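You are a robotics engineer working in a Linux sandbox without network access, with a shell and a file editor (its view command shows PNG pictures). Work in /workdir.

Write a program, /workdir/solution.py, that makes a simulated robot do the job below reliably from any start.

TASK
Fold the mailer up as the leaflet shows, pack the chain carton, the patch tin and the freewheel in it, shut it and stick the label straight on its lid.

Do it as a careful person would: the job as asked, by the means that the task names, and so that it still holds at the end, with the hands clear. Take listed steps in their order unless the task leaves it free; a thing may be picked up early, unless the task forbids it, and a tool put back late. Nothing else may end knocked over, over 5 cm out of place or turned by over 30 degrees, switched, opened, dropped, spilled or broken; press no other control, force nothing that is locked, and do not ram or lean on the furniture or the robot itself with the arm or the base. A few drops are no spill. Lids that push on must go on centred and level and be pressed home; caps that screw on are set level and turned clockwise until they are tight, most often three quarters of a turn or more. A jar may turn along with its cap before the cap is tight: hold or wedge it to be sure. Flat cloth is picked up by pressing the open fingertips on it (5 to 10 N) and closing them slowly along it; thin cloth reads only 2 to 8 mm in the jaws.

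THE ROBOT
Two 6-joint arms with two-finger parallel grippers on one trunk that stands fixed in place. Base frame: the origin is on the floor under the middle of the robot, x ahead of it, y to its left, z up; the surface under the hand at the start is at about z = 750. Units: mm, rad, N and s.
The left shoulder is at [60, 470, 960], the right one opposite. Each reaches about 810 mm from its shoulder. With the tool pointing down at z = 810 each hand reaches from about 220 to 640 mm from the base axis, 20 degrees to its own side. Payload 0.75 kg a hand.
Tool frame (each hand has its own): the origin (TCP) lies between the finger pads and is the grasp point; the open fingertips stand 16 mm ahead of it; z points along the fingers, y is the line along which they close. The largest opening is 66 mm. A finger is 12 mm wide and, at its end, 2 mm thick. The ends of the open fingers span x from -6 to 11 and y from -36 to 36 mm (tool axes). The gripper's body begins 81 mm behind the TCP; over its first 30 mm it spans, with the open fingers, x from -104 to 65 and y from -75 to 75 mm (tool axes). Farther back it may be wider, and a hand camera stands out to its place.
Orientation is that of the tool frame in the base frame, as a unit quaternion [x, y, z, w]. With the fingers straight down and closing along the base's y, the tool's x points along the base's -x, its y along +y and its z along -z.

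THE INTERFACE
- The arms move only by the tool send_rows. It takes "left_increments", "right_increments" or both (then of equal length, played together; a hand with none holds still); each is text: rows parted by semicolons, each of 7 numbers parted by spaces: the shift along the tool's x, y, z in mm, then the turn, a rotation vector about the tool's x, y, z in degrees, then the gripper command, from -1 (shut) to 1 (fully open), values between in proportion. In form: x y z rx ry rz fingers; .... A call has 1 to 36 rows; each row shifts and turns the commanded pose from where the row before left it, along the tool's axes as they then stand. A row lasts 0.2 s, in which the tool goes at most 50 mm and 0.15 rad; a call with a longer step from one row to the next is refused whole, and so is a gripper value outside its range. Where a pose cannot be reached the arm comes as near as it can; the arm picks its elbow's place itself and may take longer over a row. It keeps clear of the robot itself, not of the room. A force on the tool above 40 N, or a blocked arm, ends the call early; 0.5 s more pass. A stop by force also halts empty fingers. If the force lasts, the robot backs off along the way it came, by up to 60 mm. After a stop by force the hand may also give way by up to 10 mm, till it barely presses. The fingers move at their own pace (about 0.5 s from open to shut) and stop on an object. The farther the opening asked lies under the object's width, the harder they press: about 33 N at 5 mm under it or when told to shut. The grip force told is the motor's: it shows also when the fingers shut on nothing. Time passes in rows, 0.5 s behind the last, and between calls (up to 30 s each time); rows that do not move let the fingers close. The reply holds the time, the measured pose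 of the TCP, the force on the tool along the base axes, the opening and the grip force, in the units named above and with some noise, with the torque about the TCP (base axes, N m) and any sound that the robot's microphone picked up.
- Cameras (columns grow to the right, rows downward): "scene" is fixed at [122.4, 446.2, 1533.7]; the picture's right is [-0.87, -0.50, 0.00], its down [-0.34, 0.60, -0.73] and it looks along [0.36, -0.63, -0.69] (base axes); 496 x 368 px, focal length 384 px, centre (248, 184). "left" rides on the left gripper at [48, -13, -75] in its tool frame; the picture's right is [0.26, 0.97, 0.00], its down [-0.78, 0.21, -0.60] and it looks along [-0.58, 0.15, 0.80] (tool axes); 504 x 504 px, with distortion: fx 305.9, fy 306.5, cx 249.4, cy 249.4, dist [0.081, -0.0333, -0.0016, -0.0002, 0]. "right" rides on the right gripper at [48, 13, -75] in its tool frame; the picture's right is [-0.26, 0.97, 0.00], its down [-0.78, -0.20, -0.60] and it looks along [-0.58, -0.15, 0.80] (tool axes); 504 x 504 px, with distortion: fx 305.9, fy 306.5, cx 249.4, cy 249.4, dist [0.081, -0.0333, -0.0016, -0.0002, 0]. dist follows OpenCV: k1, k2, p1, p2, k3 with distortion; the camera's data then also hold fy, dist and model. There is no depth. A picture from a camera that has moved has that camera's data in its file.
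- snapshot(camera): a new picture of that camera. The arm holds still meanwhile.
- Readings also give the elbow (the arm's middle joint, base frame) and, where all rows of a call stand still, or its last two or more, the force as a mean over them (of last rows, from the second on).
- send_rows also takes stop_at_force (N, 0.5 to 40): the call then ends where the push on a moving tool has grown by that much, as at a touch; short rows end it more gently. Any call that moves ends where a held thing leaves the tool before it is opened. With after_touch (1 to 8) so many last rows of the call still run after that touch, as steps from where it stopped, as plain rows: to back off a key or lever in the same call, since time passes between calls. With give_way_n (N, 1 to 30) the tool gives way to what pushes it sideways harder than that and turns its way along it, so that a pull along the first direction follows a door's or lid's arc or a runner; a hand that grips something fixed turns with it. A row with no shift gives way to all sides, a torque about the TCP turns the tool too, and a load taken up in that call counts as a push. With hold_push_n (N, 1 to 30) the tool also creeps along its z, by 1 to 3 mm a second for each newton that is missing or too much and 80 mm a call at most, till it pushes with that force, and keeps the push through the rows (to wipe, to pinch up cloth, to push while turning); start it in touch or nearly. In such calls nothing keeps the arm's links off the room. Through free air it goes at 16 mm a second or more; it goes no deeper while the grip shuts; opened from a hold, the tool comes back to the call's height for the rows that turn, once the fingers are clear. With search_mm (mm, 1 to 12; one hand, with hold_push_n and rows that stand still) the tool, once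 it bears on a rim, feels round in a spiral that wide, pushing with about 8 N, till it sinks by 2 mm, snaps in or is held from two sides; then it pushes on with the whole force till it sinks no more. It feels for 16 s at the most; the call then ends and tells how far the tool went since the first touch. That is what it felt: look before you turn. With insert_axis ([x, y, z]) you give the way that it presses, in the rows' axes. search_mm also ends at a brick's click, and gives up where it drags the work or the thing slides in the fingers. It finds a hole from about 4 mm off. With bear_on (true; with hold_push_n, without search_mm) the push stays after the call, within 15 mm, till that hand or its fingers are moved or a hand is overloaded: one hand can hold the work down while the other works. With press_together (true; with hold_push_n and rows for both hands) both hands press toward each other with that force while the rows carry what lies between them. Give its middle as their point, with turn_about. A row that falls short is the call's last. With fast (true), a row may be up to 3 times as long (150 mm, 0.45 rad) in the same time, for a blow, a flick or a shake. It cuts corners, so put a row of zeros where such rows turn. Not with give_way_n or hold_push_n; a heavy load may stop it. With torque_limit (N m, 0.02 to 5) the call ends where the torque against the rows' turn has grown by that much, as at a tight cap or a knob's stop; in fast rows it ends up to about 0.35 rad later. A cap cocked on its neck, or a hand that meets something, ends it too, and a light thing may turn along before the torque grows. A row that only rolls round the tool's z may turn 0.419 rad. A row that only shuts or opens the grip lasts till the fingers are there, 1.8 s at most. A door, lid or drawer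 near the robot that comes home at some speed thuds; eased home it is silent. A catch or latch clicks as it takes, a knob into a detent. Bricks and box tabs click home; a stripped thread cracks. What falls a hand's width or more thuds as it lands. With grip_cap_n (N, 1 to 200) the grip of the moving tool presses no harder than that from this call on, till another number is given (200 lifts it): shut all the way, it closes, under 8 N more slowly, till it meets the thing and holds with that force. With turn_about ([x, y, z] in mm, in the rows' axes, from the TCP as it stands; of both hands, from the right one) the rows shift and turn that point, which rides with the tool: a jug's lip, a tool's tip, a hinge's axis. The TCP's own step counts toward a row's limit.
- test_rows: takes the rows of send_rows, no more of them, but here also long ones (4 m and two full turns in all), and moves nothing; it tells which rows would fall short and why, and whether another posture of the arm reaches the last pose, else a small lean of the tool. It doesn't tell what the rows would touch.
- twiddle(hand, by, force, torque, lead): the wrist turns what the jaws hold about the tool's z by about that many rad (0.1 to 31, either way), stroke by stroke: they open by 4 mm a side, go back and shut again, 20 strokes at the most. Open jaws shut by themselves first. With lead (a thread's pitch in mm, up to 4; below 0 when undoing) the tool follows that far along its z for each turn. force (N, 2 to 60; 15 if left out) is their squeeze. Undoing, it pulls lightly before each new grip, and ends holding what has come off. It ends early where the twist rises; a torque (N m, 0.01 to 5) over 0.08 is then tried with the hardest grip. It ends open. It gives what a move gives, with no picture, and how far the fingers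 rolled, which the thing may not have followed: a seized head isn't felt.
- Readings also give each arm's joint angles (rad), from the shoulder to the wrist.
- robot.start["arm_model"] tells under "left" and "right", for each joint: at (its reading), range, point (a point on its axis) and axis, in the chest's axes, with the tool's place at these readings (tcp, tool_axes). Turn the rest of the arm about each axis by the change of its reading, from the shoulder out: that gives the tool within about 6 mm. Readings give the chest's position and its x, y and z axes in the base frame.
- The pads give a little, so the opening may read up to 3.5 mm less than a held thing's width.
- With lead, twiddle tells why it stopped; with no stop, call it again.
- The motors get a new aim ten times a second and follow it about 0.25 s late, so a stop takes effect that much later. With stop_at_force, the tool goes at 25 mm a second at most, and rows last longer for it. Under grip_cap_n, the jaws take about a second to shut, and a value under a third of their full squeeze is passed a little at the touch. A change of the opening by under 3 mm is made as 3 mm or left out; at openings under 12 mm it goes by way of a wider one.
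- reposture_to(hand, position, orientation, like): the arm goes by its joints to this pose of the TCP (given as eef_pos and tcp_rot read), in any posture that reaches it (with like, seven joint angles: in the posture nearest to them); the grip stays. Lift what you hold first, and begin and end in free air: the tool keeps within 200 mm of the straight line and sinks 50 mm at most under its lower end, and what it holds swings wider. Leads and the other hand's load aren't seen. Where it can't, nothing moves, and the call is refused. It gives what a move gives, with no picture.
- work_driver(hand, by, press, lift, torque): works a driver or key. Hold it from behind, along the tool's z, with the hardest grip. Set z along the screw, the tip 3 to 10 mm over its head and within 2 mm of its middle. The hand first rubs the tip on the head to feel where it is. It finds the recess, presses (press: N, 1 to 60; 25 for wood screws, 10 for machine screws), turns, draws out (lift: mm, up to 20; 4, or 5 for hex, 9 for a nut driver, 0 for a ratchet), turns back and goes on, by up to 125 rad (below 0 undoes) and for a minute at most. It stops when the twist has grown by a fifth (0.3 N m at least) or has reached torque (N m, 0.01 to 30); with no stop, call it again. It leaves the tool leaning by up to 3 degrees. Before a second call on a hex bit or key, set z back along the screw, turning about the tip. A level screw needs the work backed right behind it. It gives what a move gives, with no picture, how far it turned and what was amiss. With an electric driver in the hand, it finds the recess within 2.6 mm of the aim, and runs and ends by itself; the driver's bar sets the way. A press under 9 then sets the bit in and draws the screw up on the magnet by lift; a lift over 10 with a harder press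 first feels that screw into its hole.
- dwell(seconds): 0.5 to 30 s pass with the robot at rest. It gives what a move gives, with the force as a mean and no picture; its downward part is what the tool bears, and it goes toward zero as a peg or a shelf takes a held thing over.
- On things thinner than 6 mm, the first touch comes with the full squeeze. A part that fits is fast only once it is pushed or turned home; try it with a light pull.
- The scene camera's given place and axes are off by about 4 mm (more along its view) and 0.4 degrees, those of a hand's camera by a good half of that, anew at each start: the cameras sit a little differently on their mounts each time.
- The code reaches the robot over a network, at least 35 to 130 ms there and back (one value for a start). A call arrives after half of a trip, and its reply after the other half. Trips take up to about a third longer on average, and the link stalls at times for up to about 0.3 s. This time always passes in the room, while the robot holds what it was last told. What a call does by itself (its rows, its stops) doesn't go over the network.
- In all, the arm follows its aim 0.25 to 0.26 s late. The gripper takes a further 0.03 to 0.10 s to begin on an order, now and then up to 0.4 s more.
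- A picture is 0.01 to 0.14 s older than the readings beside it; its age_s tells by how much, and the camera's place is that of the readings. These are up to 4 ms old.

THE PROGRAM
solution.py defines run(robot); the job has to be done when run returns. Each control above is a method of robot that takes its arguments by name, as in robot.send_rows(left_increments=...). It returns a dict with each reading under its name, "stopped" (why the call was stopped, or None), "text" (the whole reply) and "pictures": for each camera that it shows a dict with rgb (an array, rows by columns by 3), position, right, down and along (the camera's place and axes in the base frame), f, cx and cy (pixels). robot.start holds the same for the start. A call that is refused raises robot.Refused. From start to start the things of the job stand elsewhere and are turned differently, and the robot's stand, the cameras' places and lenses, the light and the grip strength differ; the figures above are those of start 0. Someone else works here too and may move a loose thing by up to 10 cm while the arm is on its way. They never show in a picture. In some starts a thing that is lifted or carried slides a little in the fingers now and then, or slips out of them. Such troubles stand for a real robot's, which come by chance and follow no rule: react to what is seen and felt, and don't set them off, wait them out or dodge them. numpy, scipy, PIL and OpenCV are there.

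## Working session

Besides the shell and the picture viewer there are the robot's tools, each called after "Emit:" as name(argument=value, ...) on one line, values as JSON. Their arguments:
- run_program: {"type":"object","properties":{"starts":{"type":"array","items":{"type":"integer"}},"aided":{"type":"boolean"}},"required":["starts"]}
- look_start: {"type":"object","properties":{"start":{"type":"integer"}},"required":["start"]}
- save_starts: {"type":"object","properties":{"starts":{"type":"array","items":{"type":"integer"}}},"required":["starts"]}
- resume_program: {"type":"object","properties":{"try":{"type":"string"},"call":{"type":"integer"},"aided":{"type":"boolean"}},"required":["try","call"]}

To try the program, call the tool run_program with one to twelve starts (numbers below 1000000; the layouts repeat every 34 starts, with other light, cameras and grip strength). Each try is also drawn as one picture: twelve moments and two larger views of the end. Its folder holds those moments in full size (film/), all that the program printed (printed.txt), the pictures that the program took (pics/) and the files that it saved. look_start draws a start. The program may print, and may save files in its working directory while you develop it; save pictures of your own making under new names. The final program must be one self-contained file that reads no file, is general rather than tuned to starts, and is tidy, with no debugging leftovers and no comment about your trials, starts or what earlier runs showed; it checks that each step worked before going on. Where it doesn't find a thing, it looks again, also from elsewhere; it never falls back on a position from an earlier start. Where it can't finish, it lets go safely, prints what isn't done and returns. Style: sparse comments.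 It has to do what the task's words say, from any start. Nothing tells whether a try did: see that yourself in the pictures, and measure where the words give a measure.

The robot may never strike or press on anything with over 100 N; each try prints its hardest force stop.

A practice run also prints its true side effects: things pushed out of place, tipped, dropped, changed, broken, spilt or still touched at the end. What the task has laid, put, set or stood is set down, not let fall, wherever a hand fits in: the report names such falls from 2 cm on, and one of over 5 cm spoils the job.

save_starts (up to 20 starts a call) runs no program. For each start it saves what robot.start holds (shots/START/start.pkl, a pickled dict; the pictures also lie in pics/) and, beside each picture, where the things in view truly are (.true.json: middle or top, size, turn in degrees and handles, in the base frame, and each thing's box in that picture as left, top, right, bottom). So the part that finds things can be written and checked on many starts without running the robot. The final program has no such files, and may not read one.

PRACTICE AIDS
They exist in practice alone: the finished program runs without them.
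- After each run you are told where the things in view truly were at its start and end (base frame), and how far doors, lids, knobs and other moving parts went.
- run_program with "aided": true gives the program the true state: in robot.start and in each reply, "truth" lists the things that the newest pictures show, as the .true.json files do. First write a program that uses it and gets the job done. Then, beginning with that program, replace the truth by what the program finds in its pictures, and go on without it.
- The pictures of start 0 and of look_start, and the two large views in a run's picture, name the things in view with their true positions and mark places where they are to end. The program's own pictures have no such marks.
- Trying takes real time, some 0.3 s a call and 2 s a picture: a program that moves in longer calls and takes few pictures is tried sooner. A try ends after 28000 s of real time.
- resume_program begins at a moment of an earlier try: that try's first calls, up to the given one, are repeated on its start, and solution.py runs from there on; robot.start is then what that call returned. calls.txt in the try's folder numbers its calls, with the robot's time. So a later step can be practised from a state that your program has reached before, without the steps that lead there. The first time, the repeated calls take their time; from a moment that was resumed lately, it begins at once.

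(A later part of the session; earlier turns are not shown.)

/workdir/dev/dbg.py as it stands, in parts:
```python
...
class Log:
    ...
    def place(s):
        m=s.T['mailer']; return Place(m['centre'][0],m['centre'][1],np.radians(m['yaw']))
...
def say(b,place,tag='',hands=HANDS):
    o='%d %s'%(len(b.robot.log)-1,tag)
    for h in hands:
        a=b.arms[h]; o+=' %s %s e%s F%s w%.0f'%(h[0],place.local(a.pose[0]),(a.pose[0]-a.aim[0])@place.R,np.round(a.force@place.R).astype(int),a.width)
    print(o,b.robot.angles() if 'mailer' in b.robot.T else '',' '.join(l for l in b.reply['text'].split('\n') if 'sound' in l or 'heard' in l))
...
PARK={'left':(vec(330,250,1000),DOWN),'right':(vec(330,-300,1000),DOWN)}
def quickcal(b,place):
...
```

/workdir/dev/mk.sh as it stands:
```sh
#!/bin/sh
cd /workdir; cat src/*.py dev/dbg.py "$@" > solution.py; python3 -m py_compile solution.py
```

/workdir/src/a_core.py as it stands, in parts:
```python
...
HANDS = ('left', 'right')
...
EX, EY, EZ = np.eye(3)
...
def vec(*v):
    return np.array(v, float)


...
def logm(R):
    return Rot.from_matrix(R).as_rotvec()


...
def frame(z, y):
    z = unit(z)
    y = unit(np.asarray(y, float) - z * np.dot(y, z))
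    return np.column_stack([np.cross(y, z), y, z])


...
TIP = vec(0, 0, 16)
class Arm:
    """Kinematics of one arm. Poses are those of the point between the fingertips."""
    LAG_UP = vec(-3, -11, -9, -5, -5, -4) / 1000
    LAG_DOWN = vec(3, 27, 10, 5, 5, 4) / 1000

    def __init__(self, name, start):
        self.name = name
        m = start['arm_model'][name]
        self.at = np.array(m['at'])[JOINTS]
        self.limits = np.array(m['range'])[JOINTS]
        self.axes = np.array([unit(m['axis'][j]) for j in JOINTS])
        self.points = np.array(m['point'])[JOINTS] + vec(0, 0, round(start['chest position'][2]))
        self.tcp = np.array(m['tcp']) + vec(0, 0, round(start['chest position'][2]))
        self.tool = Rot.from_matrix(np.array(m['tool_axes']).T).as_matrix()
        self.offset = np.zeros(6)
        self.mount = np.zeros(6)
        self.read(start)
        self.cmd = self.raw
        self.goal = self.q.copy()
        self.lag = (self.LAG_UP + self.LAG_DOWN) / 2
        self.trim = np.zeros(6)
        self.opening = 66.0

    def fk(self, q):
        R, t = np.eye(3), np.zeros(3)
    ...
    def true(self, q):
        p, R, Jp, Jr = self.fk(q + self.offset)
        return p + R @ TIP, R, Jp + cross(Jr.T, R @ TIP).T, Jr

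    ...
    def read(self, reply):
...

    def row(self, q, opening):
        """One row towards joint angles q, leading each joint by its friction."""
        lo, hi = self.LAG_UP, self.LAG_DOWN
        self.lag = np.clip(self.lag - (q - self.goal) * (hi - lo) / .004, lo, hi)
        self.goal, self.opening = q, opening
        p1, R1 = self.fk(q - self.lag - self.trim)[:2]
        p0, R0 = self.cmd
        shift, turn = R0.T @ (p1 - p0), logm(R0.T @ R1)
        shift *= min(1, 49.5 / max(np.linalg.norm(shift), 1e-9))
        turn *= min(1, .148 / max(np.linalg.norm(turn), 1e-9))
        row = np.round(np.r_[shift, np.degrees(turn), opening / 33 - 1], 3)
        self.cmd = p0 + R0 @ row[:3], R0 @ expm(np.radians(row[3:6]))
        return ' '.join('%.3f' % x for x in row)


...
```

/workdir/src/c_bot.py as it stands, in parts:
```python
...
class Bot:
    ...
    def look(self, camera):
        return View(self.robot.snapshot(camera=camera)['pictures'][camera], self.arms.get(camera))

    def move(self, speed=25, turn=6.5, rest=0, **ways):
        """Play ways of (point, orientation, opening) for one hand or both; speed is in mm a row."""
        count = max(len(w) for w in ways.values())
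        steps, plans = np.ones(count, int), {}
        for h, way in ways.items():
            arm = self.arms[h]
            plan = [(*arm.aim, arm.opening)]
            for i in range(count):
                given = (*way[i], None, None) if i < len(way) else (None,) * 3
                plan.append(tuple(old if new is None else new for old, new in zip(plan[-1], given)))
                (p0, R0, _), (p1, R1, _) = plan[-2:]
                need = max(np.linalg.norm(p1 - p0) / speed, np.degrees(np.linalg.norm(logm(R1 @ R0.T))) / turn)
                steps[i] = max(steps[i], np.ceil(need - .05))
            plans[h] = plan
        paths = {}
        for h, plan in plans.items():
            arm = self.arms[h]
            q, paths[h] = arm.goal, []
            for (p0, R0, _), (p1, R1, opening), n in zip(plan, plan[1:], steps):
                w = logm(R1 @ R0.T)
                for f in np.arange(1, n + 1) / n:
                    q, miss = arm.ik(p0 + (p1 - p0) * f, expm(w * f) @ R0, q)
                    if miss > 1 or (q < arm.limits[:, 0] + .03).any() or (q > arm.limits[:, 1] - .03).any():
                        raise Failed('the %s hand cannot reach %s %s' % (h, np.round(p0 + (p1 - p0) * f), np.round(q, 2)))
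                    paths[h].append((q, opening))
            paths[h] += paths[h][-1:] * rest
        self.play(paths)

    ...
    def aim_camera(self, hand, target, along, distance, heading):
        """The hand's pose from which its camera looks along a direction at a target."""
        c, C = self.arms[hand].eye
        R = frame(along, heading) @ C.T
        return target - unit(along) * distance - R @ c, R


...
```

View /workdir/start0/pics/000_scene.png

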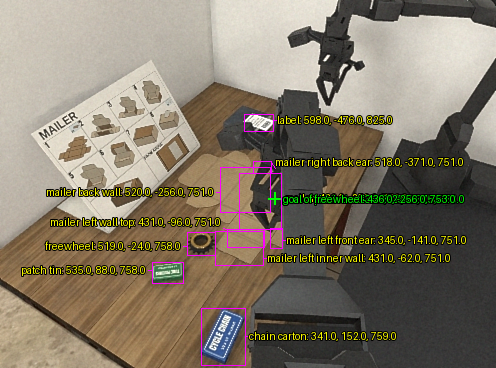

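```bash
cd /workdir && ls runs/008_start24 runs/008_start24/film runs/008_start24/pics tmp && cat runs/008_start24/printed.txt | cut -c1-260 && cat shots/0/pics/*scene*.true.json 2>/dev/null | head -c 3500; ls shots/0 shots/0/pics
```

```text
runs/008_start24:
calls.txt
film
film.png
log.pkl
pics
printed.txt
solution.py

runs/008_start24/film:
00_0s.png
01_7s.png
02_16s.png
03_31s.png
04_37s.png
05_41s.png
06_47s.png
07_53s.png
08_56s.png
09_69s.png
10_74s.png
11_74s.png

runs/008_start24/pics:
000_left.json
000_left.png
000_right.json
000_right.png
000_scene.json
000_scene.png
003_left.json
003_left.png
006_left.json
006_left.png
008_left.json
008_left.png
012_right.json
012_right.png
014_right.json
014_right.png
017_right.json
017_right.png
019_right.json
019_right.png
028_right.json
028_right.png
029_scene.json
029_scene.png
034_right.json
034_right.png
045_right.json
045_right.png
046_scene.json
046_scene.png
054_right.json
054_right.png

tmp:
D.pkl
a.py
b.py
leaf.png
m.png
m2.png
poses.pkl
scenes0.png
scenes1.png
scenes2.png
the left hand cannot reach [362.  27. 980.] [0.8 1.1 0.1 0.4 2.2 0.7]
cal 7 [336.8 -71.5] -102.20199090707771 true [338. -70.] -101.0 [0.9 0.9 0.8 0.9 0.6 1.4 0.7]
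STATE= {'left': {'offset': [-0.00431, -0.00446, 0.00397, 0.03116, -0.02128, -0.03075], 'mount': [-0.15312, 2.16326, 0.47079, -0.00082, 0.00122, -0.00027]}, 'right': {'offset': [-0.02522, -0.00011, 0.00157, 0.02807, 0.03415, -0.05811], 'mount': [-1.84164, 1.795
18  l [-61.3  -1.   60.5] e[-1.3 -1.   0.5] F[ -7 -10   1] w0 r [155.6 -84.   61.7] e[0.6 1.  1.7] F[0 1 4] w0 [338 -70 751 y-101 t0]  
19  l [-61.6  -2.6   8.5] e[-1.6 -2.6 -1.5] F[-4 -4  3] w0 r [154.8 -84.3  10.9] e[-0.2  0.6  0.8] F[0 2 1] w0 [338 -70 751 y-101 t0]  
20 down l [-57.    1.5   7.3] e[3.  1.5 7.3] F[ -9 -10  11] w0 r [154.4 -84.1   5.8] e[-0.6  0.8  0.8] F[0 1 2] w0 [340 -74 751 y-101 t0]  
21 down l [-54.7   3.5   7.4] e[ 5.3  3.5 12.4] F[ -9 -10  14] w0 r [154.3 -84.3   4.4] e[-0.7  0.7  4.4] F[0 0 2] w0 [341 -77 751 y-101 t0]  
22 down l [-53.1   5.    7.1] e[ 6.9  5.  17.1] F[-11 -11  20] w0 r [154.5 -84.3   4.2] e[-0.5  0.7  9.2] F[1 0 2] w0 [343 -79 751 y-101 t0]  
25 in r [146.5 -81.9   6.6] e[-1.5  3.1  9.6] F[ 6 -2  3] w0 [343 -79 751 y-101 t0]  
26 in r [139.3 -82.3   7.1] e[-2.7  2.7 10.1] F[ 4 -3  3] w0 [343 -80 751 y-101 t0]  
27 in r [134.6 -82.4   7.1] e[-1.4  2.6 10.1] F[ 6 -1  3] w0 [343 -80 751 y-101 t0]  
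28 in r [129.1 -83.2   7.6] e[-0.9  1.8 10.6] F[ 6 -1  3] w0 [343 -80 751 y-101 t0]  
30 arc r [130.6 -84.3  14.6] e[-1.3  0.7 11.1] F[-6  0 -6] w0 [343 -80 751 y-101 t0]  
31 arc r [131.3 -84.1  18.7] e[-0.1  0.9 10.9] F[-2  0 -5] w0 [343 -80 751 y-101 t0]  
32 arc r [126.  -82.5  29. ] e[-3.5  2.5 13.2] F[-2  0 -5] w0 [343 -80 751 y-101 t0]  
33 arc r [123.8 -83.3  35. ] e[-2.5  1.7 12.1] F[ 1 -2 -6] w0 [343 -80 751 y-101 t0]  
34 arc r [117.3 -82.8  44.2] e[-2.4  2.2 13. ] F[ 0  0 -7] w0 [343 -80 751 y-101 t0]  
35 arc r [109.2 -82.7  49.6] e[-1.8  2.3 13.1] F[ 1  0 -7] w0 [343 -80 751 y-101 t0]  
36 arc r [100.2 -82.9  49.3] e[-0.6  2.1 10.5] F[ 7 -2  2] w0 [344 -81 751 y-101 t0]  
37 arc r [ 89.1 -83.4  48.5] e[-0.9  1.6 10.5] F[ 7 -2  2] w0 [344 -81 751 y-101 t0]  
40 back r [128.6 -84.3  57.3] e[-1.4  0.7 12.3] F[-8  2 -4] w0 [344 -81 751 y-101 t0]  
41 wait r [130.  -84.   57.4] e[-0.   1.  12.4] F[-5  1 -3] w0 [344 -81 751 y-101 t0]  
42 wait r [130.3 -83.9  57.8] e[ 0.3  1.1 12.8] F[-5  1 -3] w0 [344 -81 751 y-101 t0]  
43 wait r [130.2 -83.7  58. ] e[ 0.2  1.3 13. ] F[-4  1 -3] w0 [344 -81 751 y-101 t0]  
{"time_s": 0.0, "things": [{"name": "mailer", "centre": [432.0, -256.0, 751.0], "size": [186.0, 113.0, 3.0], "yaw": -90.0, "tilt": 0, "foot_top_z": [750.0, 753.0], "box": [239, 173, 281, 229]}, {"name": "chain carton", "centre": [341.0, 152.0, 759.0], "size": [100.0, 52.0, 18.0], "yaw": -83.0, "tilt": 0, "foot_top_z": [750.0, 768.0], "box": [201, 308, 245, 365]}, {"name": "mailer inside", "top": [436.0, -256.0, 753.0], "size": [142.0, 86.0], "yaw": -90.0}, {"name": "patch tin", "centre": [535.0, 88.0, 758.0], "size": [70.0, 40.0, 17.0], "yaw": 38.0, "tilt": 0, "foot_top_z": [750.0, 767.0], "box": [152, 262, 183, 283]}, {"name": "freewheel", "centre": [519.0,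 -24.0, 758.0], "size": [68.0, 68.0, 17.0], "yaw": 11.0, "tilt": 0, "foot_top_z": [750.0, 767.0], "box": [187, 232, 215, 255]}, {"name": "label", "centre": [598.0, -476.0, 825.0], "size": [60.0, 85.0, 0.0], "yaw": -91.0, "tilt": 0, "foot_top_z": [824.0, 826.0], "box": [244, 114, 273, 131]}, {"name": "mailer right front ear", "centre": [345.0, -371.0, 751.0], "handles": [[349.0, -390.0, 751.0]], "moves": "turns", "axis": [-1.0, 0.0, 0.0], "pivot": [343.0, -346.0, 751.0], "now": -0.0, "shut_open": [90.0, 0.0]}, {"name": "mailer right outer wall", "centre": [432.0, -381.0, 751.0], "moves": "turns", "axis": [-1.0, 0.0, 0.0], "pivot": [432.0, -349.0, 751.0], "now": -0.0, "shut_open": [90.0, 0.0]}, {"name": "mailer front wall", "centre": [344.0, -256.0, 751.0], "moves": "turns", "axis": [0.0, 1.0, 0.0], "pivot": [375.0, -256.0, 751.0], "now": 0.0, "shut_open": [90.0, 0.0]}, {"name": "mailer right wall top", "centre": [432.0, -416.0, 751.0], "moves": "turns", "axis": [-1.0, 0.0, 0.0], "pivot": [432.0, -412.0, 751.0], "now": 0.0, "shut_open": [90.0, 0.0]}, {"name": "mailer right inner wall", "centre": [432.0, -450.0, 751.0], "handles": [[432.0, -473.0, 751.0]], "moves": "turns", "axis": [-1.0, 0.0, 0.0], "pivot": [432.0, -419.0, 751.0], "now": 0.0, "shut_open": [90.0, 0.0]}, {"name": "mailer left inner wall", "centre": [431.0, -62.0, 751.0], "handles": [[431.0, -38.0, 751.0]], "moves": "turns", "axis": [1.0, 0.0, 0.0], "pivot": [431.0, -93.0, 751.0], "now": 0.0, "shut_open": [90.0, 0.0], "box": [215, 231, 263, 265]}, {"name": "mailer left front ear", "centre": [345.0, -141.0, 751.0], "handles": [[349.0, -121.0, 751.0]], "moves": "turns", "axis": [1.0, 0.0, 0.0], "pivot": [343.0, -166.0, 751.0], "now": -0.0, "shut_open": [90.0, 0.0], "box": [270, 228, 282, 248]}, {"name": "mailer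 right back ear", "centre": [518.0, -371.0, 751.0], "handles": [[514.0, -390.0, 751.0]], "moves": "turns", "axis": [-1.0, 0.0, 0.0], "pivot": [520.0, -346.0, 751.0], "now": 0.0, "shut_open": [90.0, 0.0], "box": [253, 161, 271, 173]}, {"name": "mailer left wall top", "centre": [431.0, -96.0, 751.0], "moves": "turns", "axis": [1.0, 0.0, 0.0], "pivot": [431.0, -100.0, 751.0], "now": 0.0, "shut_open": [90.0, 0.0], "box": [227, 229, 264, 247]}, {"name": "mailer back wall", "centre": [520.0, -256.0, 751.0], "moves": "turns", "axis": [0.0, -1.0, 0.0], "pivot": [488.0, -256.0, 751.0], "now": -0.0, "shut_open": [90.0, 0.0], "box": [220, 167, 270, 212]}]}shots/0:
pics
start.pkl

shots/0/pics:
000_left.json
000_left.png
000_left.true.json
000_right.json
000_right.png
000_right.true.json
000_scene.json
000_scene.png
000_scene.true.json
```

View /workdir/tmp/leaf.png

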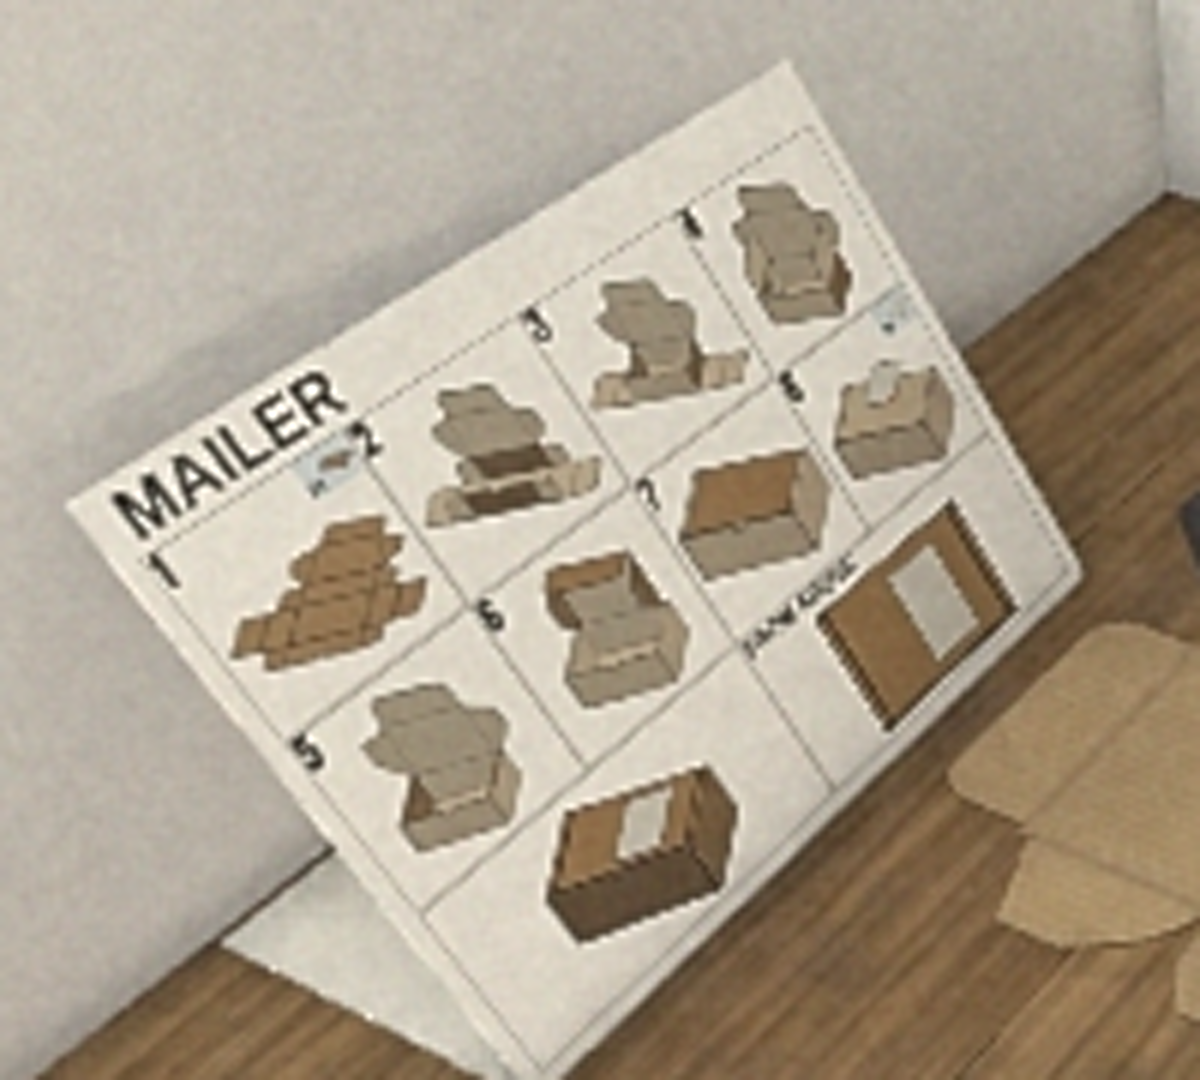

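View /workdir/runs/008_start24/film.png

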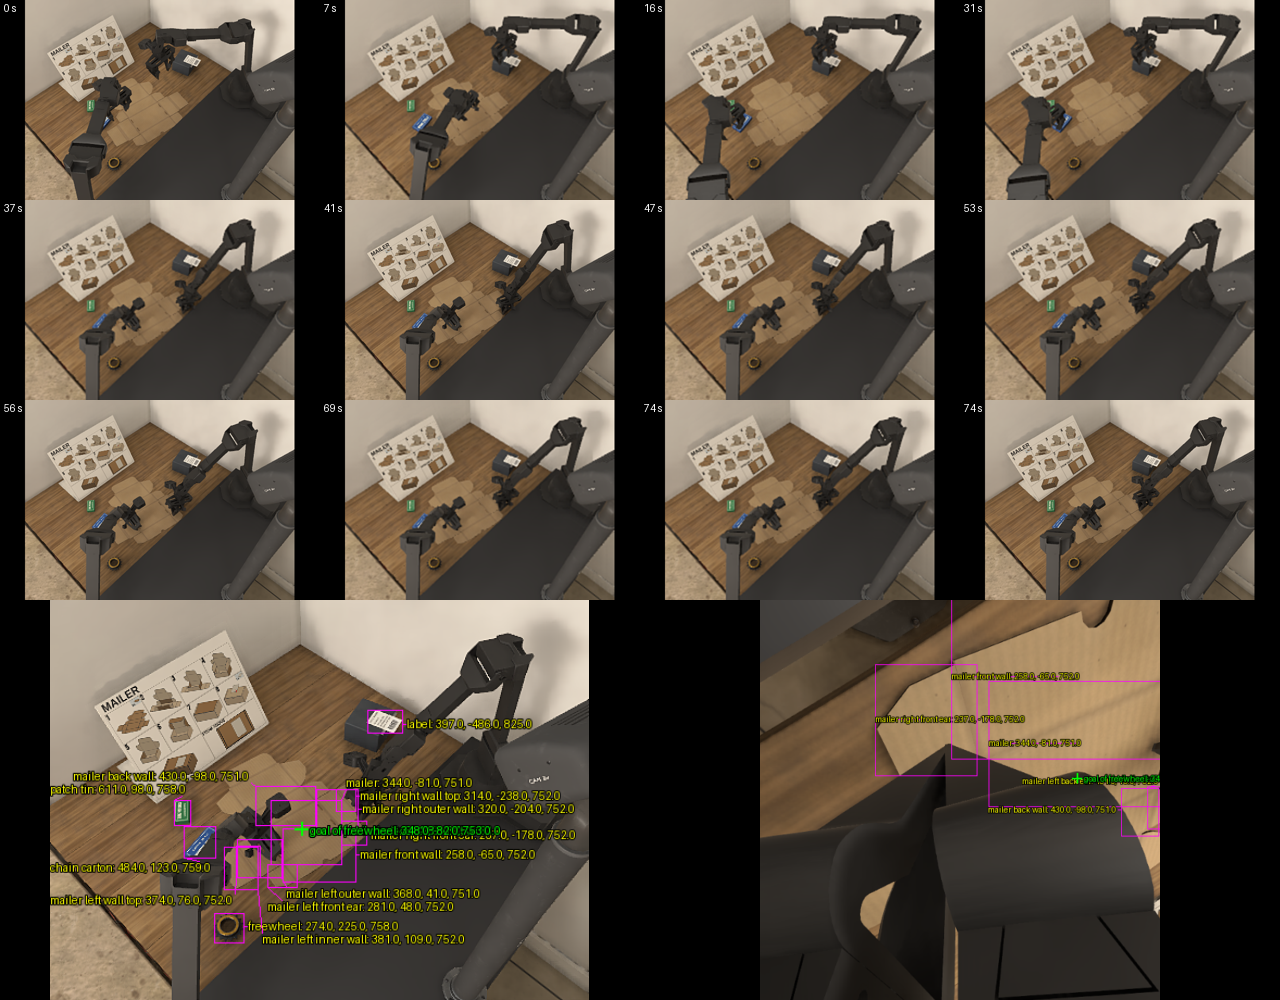

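```bash
cd /workdir && cat > tmp/lay.py <<'E'
import json,glob
for s in range(34):
    T={}
    for f in glob.glob(f'shots/{s}/pics/*.true.json'):
        for t in json.load(open(f))['things']: T[t['name']]=t
    o='%2d '%s
    for n in ('mailer','chain carton','patch tin','freewheel','label'):
        t=T.get(n)
        o+=(' %s(%4d,%4d,%4d)'%(n[:2],*t['centre'][:2],t['yaw']) if t else ' %s(      none    )'%n[:2])
    print(o, [k for k in T if not k.startswith('mailer') and k not in ('chain carton','patch tin','freewheel','label')])
E
python3 tmp/lay.py
```

```text
 0  ma( 432,-256, -90) ch( 341, 152, -83) pa( 535,  88,  38) fr( 519, -24,  11) la( 598,-476, -91) []
 1  ma( 314,-102, -92) ch( 556, 174,  26) pa( 273, 184, 103) fr( 395, 204, 118) la( 508,-374, -80) []
 2  ma( 324,-147,-121) ch( 341, 189, 117) pa( 461, 279, 153) fr( 591,  78,-110) la( 531,-399,-118) []
 3  ma( 313,-152,-100) ch( 395, 330,   9) pa( 409, 183,   2) fr( 481, 107, -78) la( 481,-437,-127) []
 4  ma( 312,-130, -68) ch( 549, 129,  -4) pa( 452, 244,-100) fr( 339, 257, 132) la( 544,-439,-117) []
 5  ma( 263,-184,-101) ch( 583, 157, -55) pa( 458, 130,-125) fr( 241,  92,  60) la( 386,-462,-100) ['label feeder']
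 6  ma( 386,-155, -93) ch( 546, 124,-148) pa( 636, 251,  63) fr( 388, 163,-174) la( 401,-515, -99) []
 7  ma( 320,-212,-122) ch( 524, 204, 116) pa( 577, -25, -35) fr( 402, 127,   2) la( 458,-502,-123) []
 8  ma( 315, -92,-117) ch( 488, 200,  58) pa( 517,  66, -30) fr( 320, 163, -63) la( 340,-441,-107) []
 9  ma( 317,-195, -67) ch( 437, 179,  87) pa( 600, 212,  48) fr( 271, 243, 180) la( 492,-417,-124) []
10  ma( 394,-172,-108) ch( 502, 275,  35) pa( 572,  72,-176) fr( 360, 173,-152) la( 541,-463, -59) []
11  ma( 331,-121,-123) ch( 504, 131,  36) pa( 378, 319,  -6) fr( 378, 174, -16) la( 430,-452, -61) []
12  ma( 306,-210, -58) ch( 537, 195,-149) pa( 308, 220,-173) fr( 250,  81,-179) la( 311,-612, -70) []
13  ma( 328,-123,-129) ch( 601, 176,   9) pa( 479, 222, -48) fr( 565,  57,  53) la( 590,-471, -57) []
14  ma( 365,-140,-114) ch( 435, 270,  95) pa( 612, 241,-144) fr( 547, 115,-117) la( 473,-450, -87) []
15  ma( 304,-133,-104) ch( 595,  63, 169) pa( 485, 295,-116) fr( 313, 210,  98) la( 529,-491,-122) []
16  ma( 342,-100, -97) ch( 569, 207,  75) pa( 524,  91, -10) fr( 446, 192,-119) la( 512,-478, -55) []
17  ma( 291, -48,-115) ch( 549,  97,   9) pa( 357, 296,  -8) fr( 243, 158,-178) la( 442,-330,-123) []
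18  ma( 361,-159, -96) ch( 495,  85, -65) pa( 388, 229,  87) fr( 301, 275,  52) la( 474,-525, -80) []
19  ma( 372,-137, -95) ch( 560, 206,  68) pa( 429, 210,  79) fr( 348, 291, 173) la(      none    ) []
20  ma( 297,-173, -96) ch( 317, 125,  59) pa( 428, 145,  95) fr( 351, 249,-139) la( 453,-517,-126) []
21  ma( 295,-206, -83) ch( 517, 212,  82) pa( 420, 121, 140) fr( 347, 224, -48) la( 374,-526,-119) []
22  ma( 318,-109, -92) ch( 571, 212, -81) pa( 469,  78,  85) fr( 420, 176,  64) la( 428,-481, -72) []
23  ma( 353, -85,-101) ch( 570,  89, -40) pa( 257, 144, -96) fr( 290, 233,-175) la( 588,-486, -78) []
24  ma( 338, -70,-101) ch( 484, 123, 102) pa( 611,  98, -39) fr( 274, 225,  48) la( 397,-486, -76) []
25  ma( 354,-143, -83) ch( 615, 101, -46) pa( 384, 142,-111) fr( 258, 150, -17) la( 488,-413, -84) []
26  ma( 243,-110, -75) ch( 473, 103, -89) pa( 556, 261,  48) fr( 275, 197,-154) la( 509,-356,-112) []
27  ma( 277,-207, -64) ch( 364, 179,-116) pa( 609,  38,-112) fr( 225, 251,-160) la( 454,-467, -64) []
28  ma( 322,-151, -88) ch( 511, 102,-170) pa( 308, 213,  15) fr( 404, 311,  -5) la( 433,-515, -71) []
29  ma( 308,-129,-100) ch( 505, 176,  30) pa( 336, 324,-144) fr( 271, 162,  32) la( 535,-447, -78) []
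30  ma( 360, -77,-104) ch( 411, 224,  28) pa( 269, 327,-152) fr( 287, 192,  59) la( 482,-358, -78) []
31  ma( 253,-145, -99) ch( 482,  60, 132) pa( 522, 202,-163) fr( 278, 139, 103) la( 443,-397, -94) []
32  ma( 345,-165, -78) ch( 554, 107, -68) pa( 456, 100, -14) fr( 283, 135, 164) la( 387,-493,-100) ['label feeder']
33  ma( 329,-145,-118) ch( 473, 114, -71) pa( 609, 244,  51) fr( 275, 234, -99) la( 536,-489,-115) []
```

```bash
cd /workdir && python3 - <<'E'
import re
s=open('src/a_core.py').read()
s=s.replace('''    LAG_DOWN = vec(3, 27, 10, 5, 5, 4) / 1000
''','''    LAG_DOWN = vec(3, 27, 10, 5, 5, 4) / 1000
    STIFFNESS = vec(45, 100, 110, 9, 35, 10) * 1000
''')
s=s.replace('''        self.trim = np.zeros(6)
        self.opening = 66.0
''','''        self.opening = 66.0
        self.push = np.zeros(3)
''')
s=s.replace('''    def row(self, q, opening):
        """One row towards joint angles q, leading each joint by its friction."""''','''    def resync(self):
        """Take the command to be what it must be for the arm to rest in free air where it does."""
        self.cmd = self.fk(self.q - self.lag)[:2]

    def row(self, q, opening, push):
        """One row towards joint angles q, leading each joint by its friction and by what it takes to push."""''')
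s=s.replace('''        self.goal, self.opening = q, opening
        p1, R1 = self.fk(q - self.lag - self.trim)[:2]''','''        self.goal, self.opening, self.push = q, opening, push
        p1, R1 = self.fk(q - self.lag + push @ self.true(q)[2] / self.STIFFNESS)[:2]''')
open('src/a_core.py','w').write(s)
s=open('src/c_bot.py').read()
s=s.replace("(point, orientation, opening) for","(point, orientation, opening, push) for")
s=s.replace("plan = [(*arm.aim, arm.opening)]","plan = [(*arm.aim, arm.opening, arm.push)]")
s=s.replace("given = (*way[i], None, None) if i < len(way) else (None,) * 3","given = (*way[i], None, None, None) if i < len(way) else (None,) * 4")
s=s.replace("(p0, R0, _), (p1, R1, _) = plan[-2:]","(p0, R0, _, f0), (p1, R1, _, f1) = plan[-2:]")
s=s.replace("np.degrees(np.linalg.norm(logm(R1 @ R0.T))) / turn)","np.degrees(np.linalg.norm(logm(R1 @ R0.T))) / turn,\n                           np.linalg.norm(f1 - f0) / 2.5)")
s=s.replace("for (p0, R0, _), (p1, R1, opening), n in zip","for (p0, R0, _, f0), (p1, R1, opening, f1), n in zip")
s=s.replace("paths[h].append((q, opening))","paths[h].append((q, opening, f0 + (f1 - f0) * f))")
open('src/c_bot.py','w').write(s)
E
cat > dev/e6.py <<'E'
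@guarded
def run(robot):
    b=Bot(robot)
    pl=quickcal(b,robot.place())
    b.move(right=[b.aim_camera('right',pl((60,60,0)),vec(0,.25,-1),400,EX)],speed=45,turn=8); b.look('right'); print(sorted(robot.fresh))
    W=lambda *p: pl(p); D=lambda *d: pl.R@vec(*d)
    RL=frame(D(.5,0,-1),D(0,1,0))
    RR=frame(D(-.36,0,-1),D(-1,0,0))
    b.move(left=[(W(-40,0,60),RL,20)],right=[(W(238,0,60),RR,0)],rest=1); say(b,pl)
    b.move(left=[(W(-40,0,10),)],right=[(W(238,0,10),)],speed=10); say(b,pl)
    b.move(left=[(W(-40,0,3),),(None,None,None,D(0,0,-10))],right=[(W(238,0,0),),(None,None,None,D(0,0,-2))],speed=3); say(b,pl,'down')
    b.move(right=[(W(227,0,0),)],speed=3); say(b,pl,'in',['right'])
    b.move(right=[(None,None,None,D(-5,0,-2))],speed=3); say(b,pl,'push',['right'])
    for z in (0,3,6,10,15,20,30):
        b.move(right=[(W(227-z*z/120,0,z),None,None,D(-5,0,0))],speed=2); say(b,pl,'up',['right'])
    b.look('right');b.look('scene')
E
dev/mk.sh dev/e6.py
```

```text
(no output)
```

Emit:
run_program(starts=[19], aided=true)

```text
start 19: the program ran to its end; ended at 22 s after 13 calls; force stops 0; side effects: none; picture: runs/009_start19/film.png
truly, at the start (base frame, mm): mailer middle [372.0, -137.0, 751.0], turned -95.0 degrees; chain carton middle [560.0, 206.0, 759.0], turned 68.0 degrees; mailer inside top [376.0, -137.0, 753.0], turned -95.0 degrees; patch tin middle [429.0, 210.0, 758.0], turned 79.0 degrees; freewheel middle [348.0, 291.0, 758.0], turned 173.0 degrees; mailer left inner wall middle [390.0, 56.0, 751.0], turned to 0.0 degrees (shut 90.0, open 0.0); mailer left wall top middle [387.0, 22.0, 751.0], turned to 0.0 degrees (shut 90.0, open 0.0); mailer left outer wall middle [383.0, -13.0, 751.0], turned to -0.0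 degrees (shut 90.0, open 0.0); mailer left front ear middle [296.0, -14.0, 751.0], turned to -0.0 degrees (shut 90.0, open 0.0); mailer front wall middle [284.0, -129.0, 751.0], turned to 0.0 degrees (shut 90.0, open 0.0); mailer right front ear middle [275.0, -243.0, 751.0], turned to -0.0 degrees (shut 90.0, open 0.0); mailer left back ear middle [469.0, -31.0, 751.0], turned to 0.0 degrees (shut 90.0, open 0.0); mailer right outer wall middle [360.0, -261.0, 751.0], turned to -0.0 degrees (shut 90.0, open 0.0); mailer back wall middle [460.0, -145.0, 751.0], turned to -0.0 degrees (shut 90.0, open 0.0); mailer right wall top middle [357.0, -296.0, 751.0], turned to 0.0 degrees (shut 90.0, open 0.0); mailer right back ear middle [447.0, -260.0, 751.0], turned to 0.0 degrees (shut 90.0, open 0.0)
truly, at the end (base frame, mm): mailer middle [372.0, -137.0, 751.0], turned -95.0 degrees; chain carton middle [560.0, 206.0, 759.0], turned 68.0 degrees; mailer inside top [376.0, -137.0, 753.0], turned -95.0 degrees; patch tin middle [429.0, 210.0, 758.0], turned 79.0 degrees; freewheel middle [348.0, 291.0, 758.0], turned 173.0 degrees; label middle [484.0, -493.0, 825.0], turned -111.0 degrees; mailer right wall top middle [357.0, -296.0, 751.0], turned to 0.0 degrees (shut 90.0, open 0.0); mailer right inner wall middle [354.0, -330.0, 751.0], turned to 0.0 degrees (shut 90.0, open 0.0); mailer right outer wall middle [360.0, -261.0, 751.0], turned to -0.0 degrees (shut 90.0, open 0.0); mailer right front ear middle [275.0, -243.0, 751.0], turned to -0.0 degrees (shut 90.0, open 0.0); mailer right back ear middle [447.0, -260.0, 751.0], turned to 0.0 degrees (shut 90.0, open 0.0); mailer front wall middle [284.0, -129.0, 751.0], turned to 0.0 degrees (shut 90.0, open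 0.0); mailer left inner wall middle [390.0, 56.0, 751.0], turned to 0.0 degrees (shut 90.0, open 0.0); mailer back wall middle [460.0, -145.0, 751.0], turned to -0.0 degrees (shut 90.0, open 0.0); mailer right lid wing middle [536.0, -258.0, 751.0], turned to 0.0 degrees (shut 90.0, open 0.0); mailer left wall top middle [387.0, 22.0, 751.0], turned to 0.0 degrees (shut 90.0, open 0.0)
truly, parts that move: mailer left inner wall turns from 90 (shut) to 0 (open) degrees: 0 at the start, 0 to 0 on the way, 0 at the end; mailer left wall top turns from 90 (shut) to 0 (open) degrees: 0 at the start, 0 to 0 on the way, 0 at the end; mailer left outer wall turns from 90 (shut) to 0 (open) degrees: -0 at the start, -0 to -0 on the way, -0 at the end; mailer left front ear turns from 90 (shut) to 0 (open) degrees: -0 at the start, -0 to -0 on the way, -0 at the end; mailer front wall turns from 90 (shut) to 0 (open) degrees: 0 at the start, 0 to 0 on the way, 0 at the end; mailer right front ear turns from 90 (shut) to 0 (open) degrees: -0 at the start, -0 to -0 on the way, -0 at the end; mailer left back ear turns from 90 (shut) to 0 (open) degrees: 0 at the start, 0 to 0 on the way, 0 at the end; mailer right outer wall turns from 90 (shut) to 0 (open) degrees: -0 at the start, -0 to -0 on the way, -0 at the end
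the left hand cannot reach [373.  45. 985.] [0.8 1.  0.2 0.3 2.1 0.7]
the left hand cannot reach [314. -56. 890.] [ 1.2  1.2  0.  -0.2  2.  -0.2]
the left hand cannot reach [350. -83. 858.] [1.1 1.2 0.2 0.1 1.6 0.4]
cal 5 [ 380.2 -132.4] -95.93953353348819 true [ 372. -137.] -95.0 [0.1 1.7 0.6 1.8 0.9]
STATE= {'left': {'offset': [0.00566, -0.00109, -0.00071, -0.04244, -0.01544, -0.01734], 'mount': [-0.30844, 0.39682, -0.08033, 0.00039, -0.00051, -1e-05]}, 'right': {'offset': [-0.01667, 0.00263, -0.00923, 0.05397, -0.02283, -0.07191], 'mount': [-0.94243, -0.38449, 2.55844, -0.00388, -0.00557, -0.00019]}}
FAILED the right hand cannot reach [ 419. -270. 1039.] [0.3 0.6 0.9 0.4 2.2 0.2]
```

```bash
cd /workdir && cat > dev/lib.py <<'E'
import pickle,glob,sys
src=''.join(open(f).read() for f in sorted(glob.glob('/workdir/src/*.py')))
exec(compile(src,'src','exec'))
np.set_printoptions(suppress=True, precision=2, linewidth=220)
def start(s): return pickle.load(open(f'/workdir/shots/{s}/start.pkl','rb'))
E
cat > tmp/a.py <<'E'
exec(open('/workdir/dev/lib.py').read())
for s in (0,19):
  st=start(s)
  for h in HANDS:
    a=Arm(h,st); print(h,a.limits.T); print(a.at); print(a.points); print(a.axes)
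print(st.keys())
print([ (s,start(s)['chest position']) for s in range(0,34,4)])
print(st['text'][:3000])
E
python3 tmp/a.py
```

```text
left [[-3.05 -1.82  0.03 -3.05 -1.83 -3.05]
 [ 3.05  1.22  3.11  3.05  2.2   3.05]]
[1.08 0.49 0.87 0.   1.79 1.08]
[[  60.   470.   911.9]
 [  60.   470.   960. ]
 [ 151.1  297.9 1195.8]
 [ 242.7  124.9 1236.9]
 [ 288.6   38.4 1257.4]
 [ 287.8   39.7 1152.6]]
[[ 0.    0.   -1.  ]
 [ 0.88  0.47  0.  ]
 [ 0.88  0.47  0.  ]
 [-0.46  0.86 -0.2 ]
 [ 0.88  0.47 -0.  ]
 [ 0.01 -0.01  1.  ]]
right [[-3.05 -1.82  0.03 -3.05 -1.83 -3.05]
 [ 3.05  1.22  3.11  3.05  2.2   3.05]]
[ 0.39 -0.16  1.73 -0.    1.58  0.4 ]
[[  60.  -470.   912. ]
 [  60.  -470.   960. ]
 [  70.  -465.8 1265.7]
 [ 254.7 -389.1 1266.5]
 [ 347.1 -350.8 1267. ]
 [ 346.3 -351.2 1162.2]]
[[ 0.    0.    1.  ]
 [-0.38  0.92  0.  ]
 [-0.38  0.92  0.  ]
 [ 0.92  0.38  0.  ]
 [-0.38  0.92 -0.  ]
 [-0.01 -0.   -1.  ]]
left [[-3.05 -1.82  0.03 -3.05 -1.83 -3.05]
 [ 3.05  1.22  3.11  3.05  2.2   3.05]]
[0.93 0.4  1.26 0.   1.5  0.92]
[[  60.   470.   912. ]
 [  60.   470.   960. ]
 [ 162.4  333.7 1213.9]
 [ 282.1  174.3 1197.8]
 [ 341.9   94.6 1189.7]
 [ 341.1   95.7 1084.9]]
[[ 0.    0.   -1.  ]
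 [ 0.8   0.6   0.  ]
 [ 0.8   0.6   0.  ]
 [-0.6   0.8   0.08]
 [ 0.8   0.6  -0.  ]
 [ 0.01 -0.01  1.  ]]
right [[-3.05 -1.82  0.03 -3.05 -1.83 -3.05]
 [ 3.05  1.22  3.11  3.05  2.2   3.05]]
[ 0.89  0.18  1.46 -0.    1.5   0.88]
[[  60.  -470.   911.9]
 [  60.  -470.   960. ]
 [ 131.7 -382.3 1244.1]
 [ 257.9 -227.9 1229. ]
 [ 321.  -150.7 1221.5]
 [ 320.5 -151.5 1116.8]]
[[ 0.    0.    1.  ]
 [-0.77  0.63  0.  ]
 [-0.77  0.63  0.  ]
 [ 0.63  0.77 -0.08]
 [-0.77  0.63 -0.  ]
 [-0.   -0.01 -1.  ]]
dict_keys(['stopped', 'text', 'clock', 'left_eef_pos', 'left_tcp_rot', 'left_force', 'left_wrist_torque', 'left_gripper_width', 'left_grasp_force', 'left_joint angles', 'left_elbow', 'right_eef_pos', 'right_tcp_rot', 'right_force', 'right_wrist_torque', 'right_gripper_width', 'right_grasp_force', 'right_joint angles', 'right_elbow', 'chest position', 'chest axes', 'pictures', 'arm_model'])
[(0, [0.1, 0.1, 959.9]), (4, [-0.0, 0.0, 959.9]), (8, [-0.1, 0.1, 959.9]), (12, [-0.1, 0.1, 960.0]), (16, [-0.1, 0.1, 960.0]), (20, [-0.1, 0.0, 960.1]), (24, [0.1, -0.2, 960.2]), (28, [0.1, 0.1, 959.9]), (32, [-0.2, -0.2, 959.8])]
clock: 0.0
left_eef_pos: [340.2, 96.7, 989.9]
left_tcp_rot: [0.001, 1.0, 0.005, -0.004]
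left_force: [0.2, 0.8, 0.4]
left_wrist_torque: [-0.02, 0.0, -0.03]
left_gripper_width: 66.1
left_grasp_force: 0.1
left_joint angles: [0.927, 0.396, 0.0, 1.257, 0.0, 1.504, 0.925]
left_elbow: [162.1, 334.0, 1214.1]
right_eef_pos: [320.3, -152.2, 1021.9]
right_tcp_rot: [0.0, 1.0, -0.004, -0.002]
right_force: [-0.3, -0.6, 0.4]
right_wrist_torque: [-0.01, 0.03, -0.02]
right_gripper_width: 66.1
right_grasp_force: 0.2
right_joint angles: [0.885, 0.183, 0.0, 1.463, -0.002, 1.504, 0.885]
right_elbow: [132.0, -382.0, 1244.0]
chest position: [0.0, 0.1, 960.1]
chest axes: [[1.0, 0.0, 0.0], [0.0, 1.0, 0.0], [0.0, 0.0, 1.0]]
```

```bash
cd /workdir && cat > dev/e7.py <<'E'
def rows_to(arm,poses):
    p0,R0=arm.cmd; out=[]
    for p,R,w in poses:
        p=p-R@TIP
        out.append(' '.join('%.3f'%x for x in np.r_[R0.T@(p-p0),np.degrees(logm(R0.T@R)),w/33-1])); p0,R0=p,R
    return '; '.join(out)
@guarded
def run(robot):
    b=Bot(robot)
    b.move(left=[PARK['left']],right=[PARK['right']],speed=45)
    R=b.arms['right'];L=b.arms['left']
    def t(tag,**k):
        r=robot.test_rows(**{h+'_increments':rows_to(b.arms[h],v) for h,v in k.items()})
        print(tag,{k:v for k,v in r.items() if k not in('text','pictures','truth')},r['text'][:700])
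    Rv=frame(-EZ,EX)
    t('vert yx',right=[(vec(330,-100,800),Rv,0)]+[(vec(x,-100,752),Rv,0) for x in range(300,130,-5)])
    Rv=frame(-EZ,EY)
    t('vert yy',right=[(vec(330,-100,800),Rv,0)]+[(vec(x,-100,752),Rv,0) for x in range(300,130,-5)])
    Rv=frame(vec(0,1,-1),-EX)
    t('tilt45',right=[(vec(330,-100,800),Rv,0)]+[(vec(x,-100,752),Rv,0) for x in range(300,130,-5)])
    Rr=frame(vec(0,.6,-1),-EX);Rl=frame(vec(0,-.6,-1),EX)
    t('pair',right=[(vec(330,-y,760),Rr,0) for y in range(150,-20,-5)],left=[(vec(330,y,760),Rl,0) for y in range(150,-20,-5)])
    Rr=frame(vec(0,.0,-1),-EX);Rl=frame(vec(0,-.0,-1),EX)
    t('pairv',right=[(vec(330,-y,760),Rr,0) for y in range(150,-20,-5)],left=[(vec(330,y,760),Rl,0) for y in range(150,-20,-5)])
E
dev/mk.sh dev/e7.py
```

```text
(no output)
```

Emit:
run_program(starts=[19])

```text
start 19: the program ran to its end; ended at 2 s after 6 calls; force stops 0; side effects: none; picture: runs/010_start19/film.png
truly, at the start (base frame, mm): mailer middle [372.0, -137.0, 751.0], turned -95.0 degrees; chain carton middle [560.0, 206.0, 759.0], turned 68.0 degrees; mailer inside top [376.0, -137.0, 753.0], turned -95.0 degrees; patch tin middle [429.0, 210.0, 758.0], turned 79.0 degrees; freewheel middle [348.0, 291.0, 758.0], turned 173.0 degrees; mailer left inner wall middle [390.0, 56.0, 751.0], turned to 0.0 degrees (shut 90.0, open 0.0); mailer left wall top middle [387.0, 22.0, 751.0], turned to 0.0 degrees (shut 90.0, open 0.0); mailer left outer wall middle [383.0, -13.0, 751.0], turned to -0.0 degrees (shut 90.0, open 0.0); mailer left front ear middle [296.0, -14.0, 751.0], turned to -0.0 degrees (shut 90.0, open 0.0); mailer front wall middle [284.0, -129.0, 751.0], turned to 0.0 degrees (shut 90.0, open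 0.0); mailer right front ear middle [275.0, -243.0, 751.0], turned to -0.0 degrees (shut 90.0, open 0.0); mailer left back ear middle [469.0, -31.0, 751.0], turned to 0.0 degrees (shut 90.0, open 0.0); mailer right outer wall middle [360.0, -261.0, 751.0], turned to -0.0 degrees (shut 90.0, open 0.0); mailer back wall middle [460.0, -145.0, 751.0], turned to -0.0 degrees (shut 90.0, open 0.0); mailer right wall top middle [357.0, -296.0, 751.0], turned to 0.0 degrees (shut 90.0, open 0.0); mailer right back ear middle [447.0, -260.0, 751.0], turned to 0.0 degrees (shut 90.0, open 0.0)
truly, at the end (base frame, mm): mailer middle [372.0, -137.0, 751.0], turned -95.0 degrees; chain carton middle [560.0, 206.0, 759.0], turned 68.0 degrees; mailer inside top [376.0, -137.0, 753.0], turned -95.0 degrees; patch tin middle [429.0, 210.0, 758.0], turned 79.0 degrees; freewheel middle [348.0, 291.0, 758.0], turned 173.0 degrees; label middle [484.0, -493.0, 825.0], turned -111.0 degrees; mailer right wall top middle [357.0, -296.0, 751.0], turned to 0.0 degrees (shut 90.0, open 0.0); mailer right inner wall middle [354.0, -330.0, 751.0], turned to 0.0 degrees (shut 90.0, open 0.0); mailer right outer wall middle [360.0, -261.0, 751.0], turned to -0.0 degrees (shut 90.0, open 0.0); mailer right front ear middle [275.0, -243.0, 751.0], turned to -0.0 degrees (shut 90.0, open 0.0); mailer right back ear middle [447.0, -260.0, 751.0], turned to 0.0 degrees (shut 90.0, open 0.0); mailer front wall middle [284.0, -129.0, 751.0], turned to 0.0 degrees (shut 90.0, open 0.0); mailer back wall middle [460.0, -145.0, 751.0], turned to -0.0 degrees (shut 90.0, open 0.0); mailer left inner wall middle [390.0, 56.0, 751.0], turned to 0.0 degrees (shut 90.0, open 0.0); mailer right lid wing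 middle [536.0, -258.0, 751.0], turned to 0.0 degrees (shut 90.0, open 0.0); mailer left wall top middle [387.0, 22.0, 751.0], turned to 0.0 degrees (shut 90.0, open 0.0)
truly, parts that move: mailer left inner wall turns from 90 (shut) to 0 (open) degrees: 0 at the start, 0 to 0 on the way, 0 at the end; mailer left wall top turns from 90 (shut) to 0 (open) degrees: 0 at the start, 0 to 0 on the way, 0 at the end; mailer left outer wall turns from 90 (shut) to 0 (open) degrees: -0 at the start, -0 to -0 on the way, -0 at the end; mailer left front ear turns from 90 (shut) to 0 (open) degrees: -0 at the start, -0 to -0 on the way, -0 at the end; mailer front wall turns from 90 (shut) to 0 (open) degrees: 0 at the start, 0 to 0 on the way, 0 at the end; mailer right front ear turns from 90 (shut) to 0 (open) degrees: -0 at the start, -0 to -0 on the way, -0 at the end; mailer left back ear turns from 90 (shut) to 0 (open) degrees: 0 at the start, 0 to 0 on the way, 0 at the end; mailer right outer wall turns from 90 (shut) to 0 (open) degrees: -0 at the start, -0 to -0 on the way, -0 at the end
vert yx {'stopped': None, 'right hand would fall short': "row 16, 17, 18, 19, 20, 21, 22, 23, 24, 25, 26, 27, 28, 29, 30, 31, 32, 33, 34, 35 (row 16: the arm would meet the robot's body; short by 5.0 mm and 0.0 rad; no clear posture reaches the last pose from here)"} right hand would fall short: row 16, 17, 18, 19, 20, 21, 22, 23, 24, 25, 26, 27, 28, 29, 30, 31, 32, 33, 34, 35 (row 16: the arm would meet the robot's body; short by 5.0 mm and 0.0 rad; no clear posture reaches the last pose from here)
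vert yy {'stopped': None, 'right hand would fall short': "row 22, 23, 24, 25, 26, 27, 28, 29, 30, 31, 32, 33, 34, 35 (row 22: the arm would meet the robot's body; short by 3.0 mm and 0.0 rad; no clear posture reaches the last pose from here)"} right hand would fall short: row 22, 23, 24, 25, 26, 27, 28, 29, 30, 31, 32, 33, 34, 35 (row 22: the arm would meet the robot's body; short by 3.0 mm and 0.0 rad; no clear posture reaches the last pose from here)
tilt45 {'stopped': None, 'right hand would fall short': "row 13, 14, 15, 16, 17, 18, 19, 20, 21, 22, 23, 24, 25, 26, 27, 28, 29, 30, 31, 32, 33, 34, 35 (row 13: the arm would meet the robot's body; short by 6.0 mm and 0.0 rad; no clear posture reaches the last pose from here)"} right hand would fall short: row 13, 14, 15, 16, 17, 18, 19, 20, 21, 22, 23, 24, 25, 26, 27, 28, 29, 30, 31, 32, 33, 34, 35 (row 13: the arm would meet the robot's body; short by 6.0 mm and 0.0 rad; no clear posture reaches the last pose from here)
pair {'stopped': None, 'every row is in reach': ''} every row is in reach
pairv {'stopped': None, 'right hand would fall short': 'row 18 (row 18: the arm would meet the other arm; short by 5.0 mm and 0.0 rad; another posture of the arm reaches the last pose)'} right hand would fall short: row 18 (row 18: the arm would meet the other arm; short by 5.0 mm and 0.0 rad; another posture of the arm reaches the last pose)
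```

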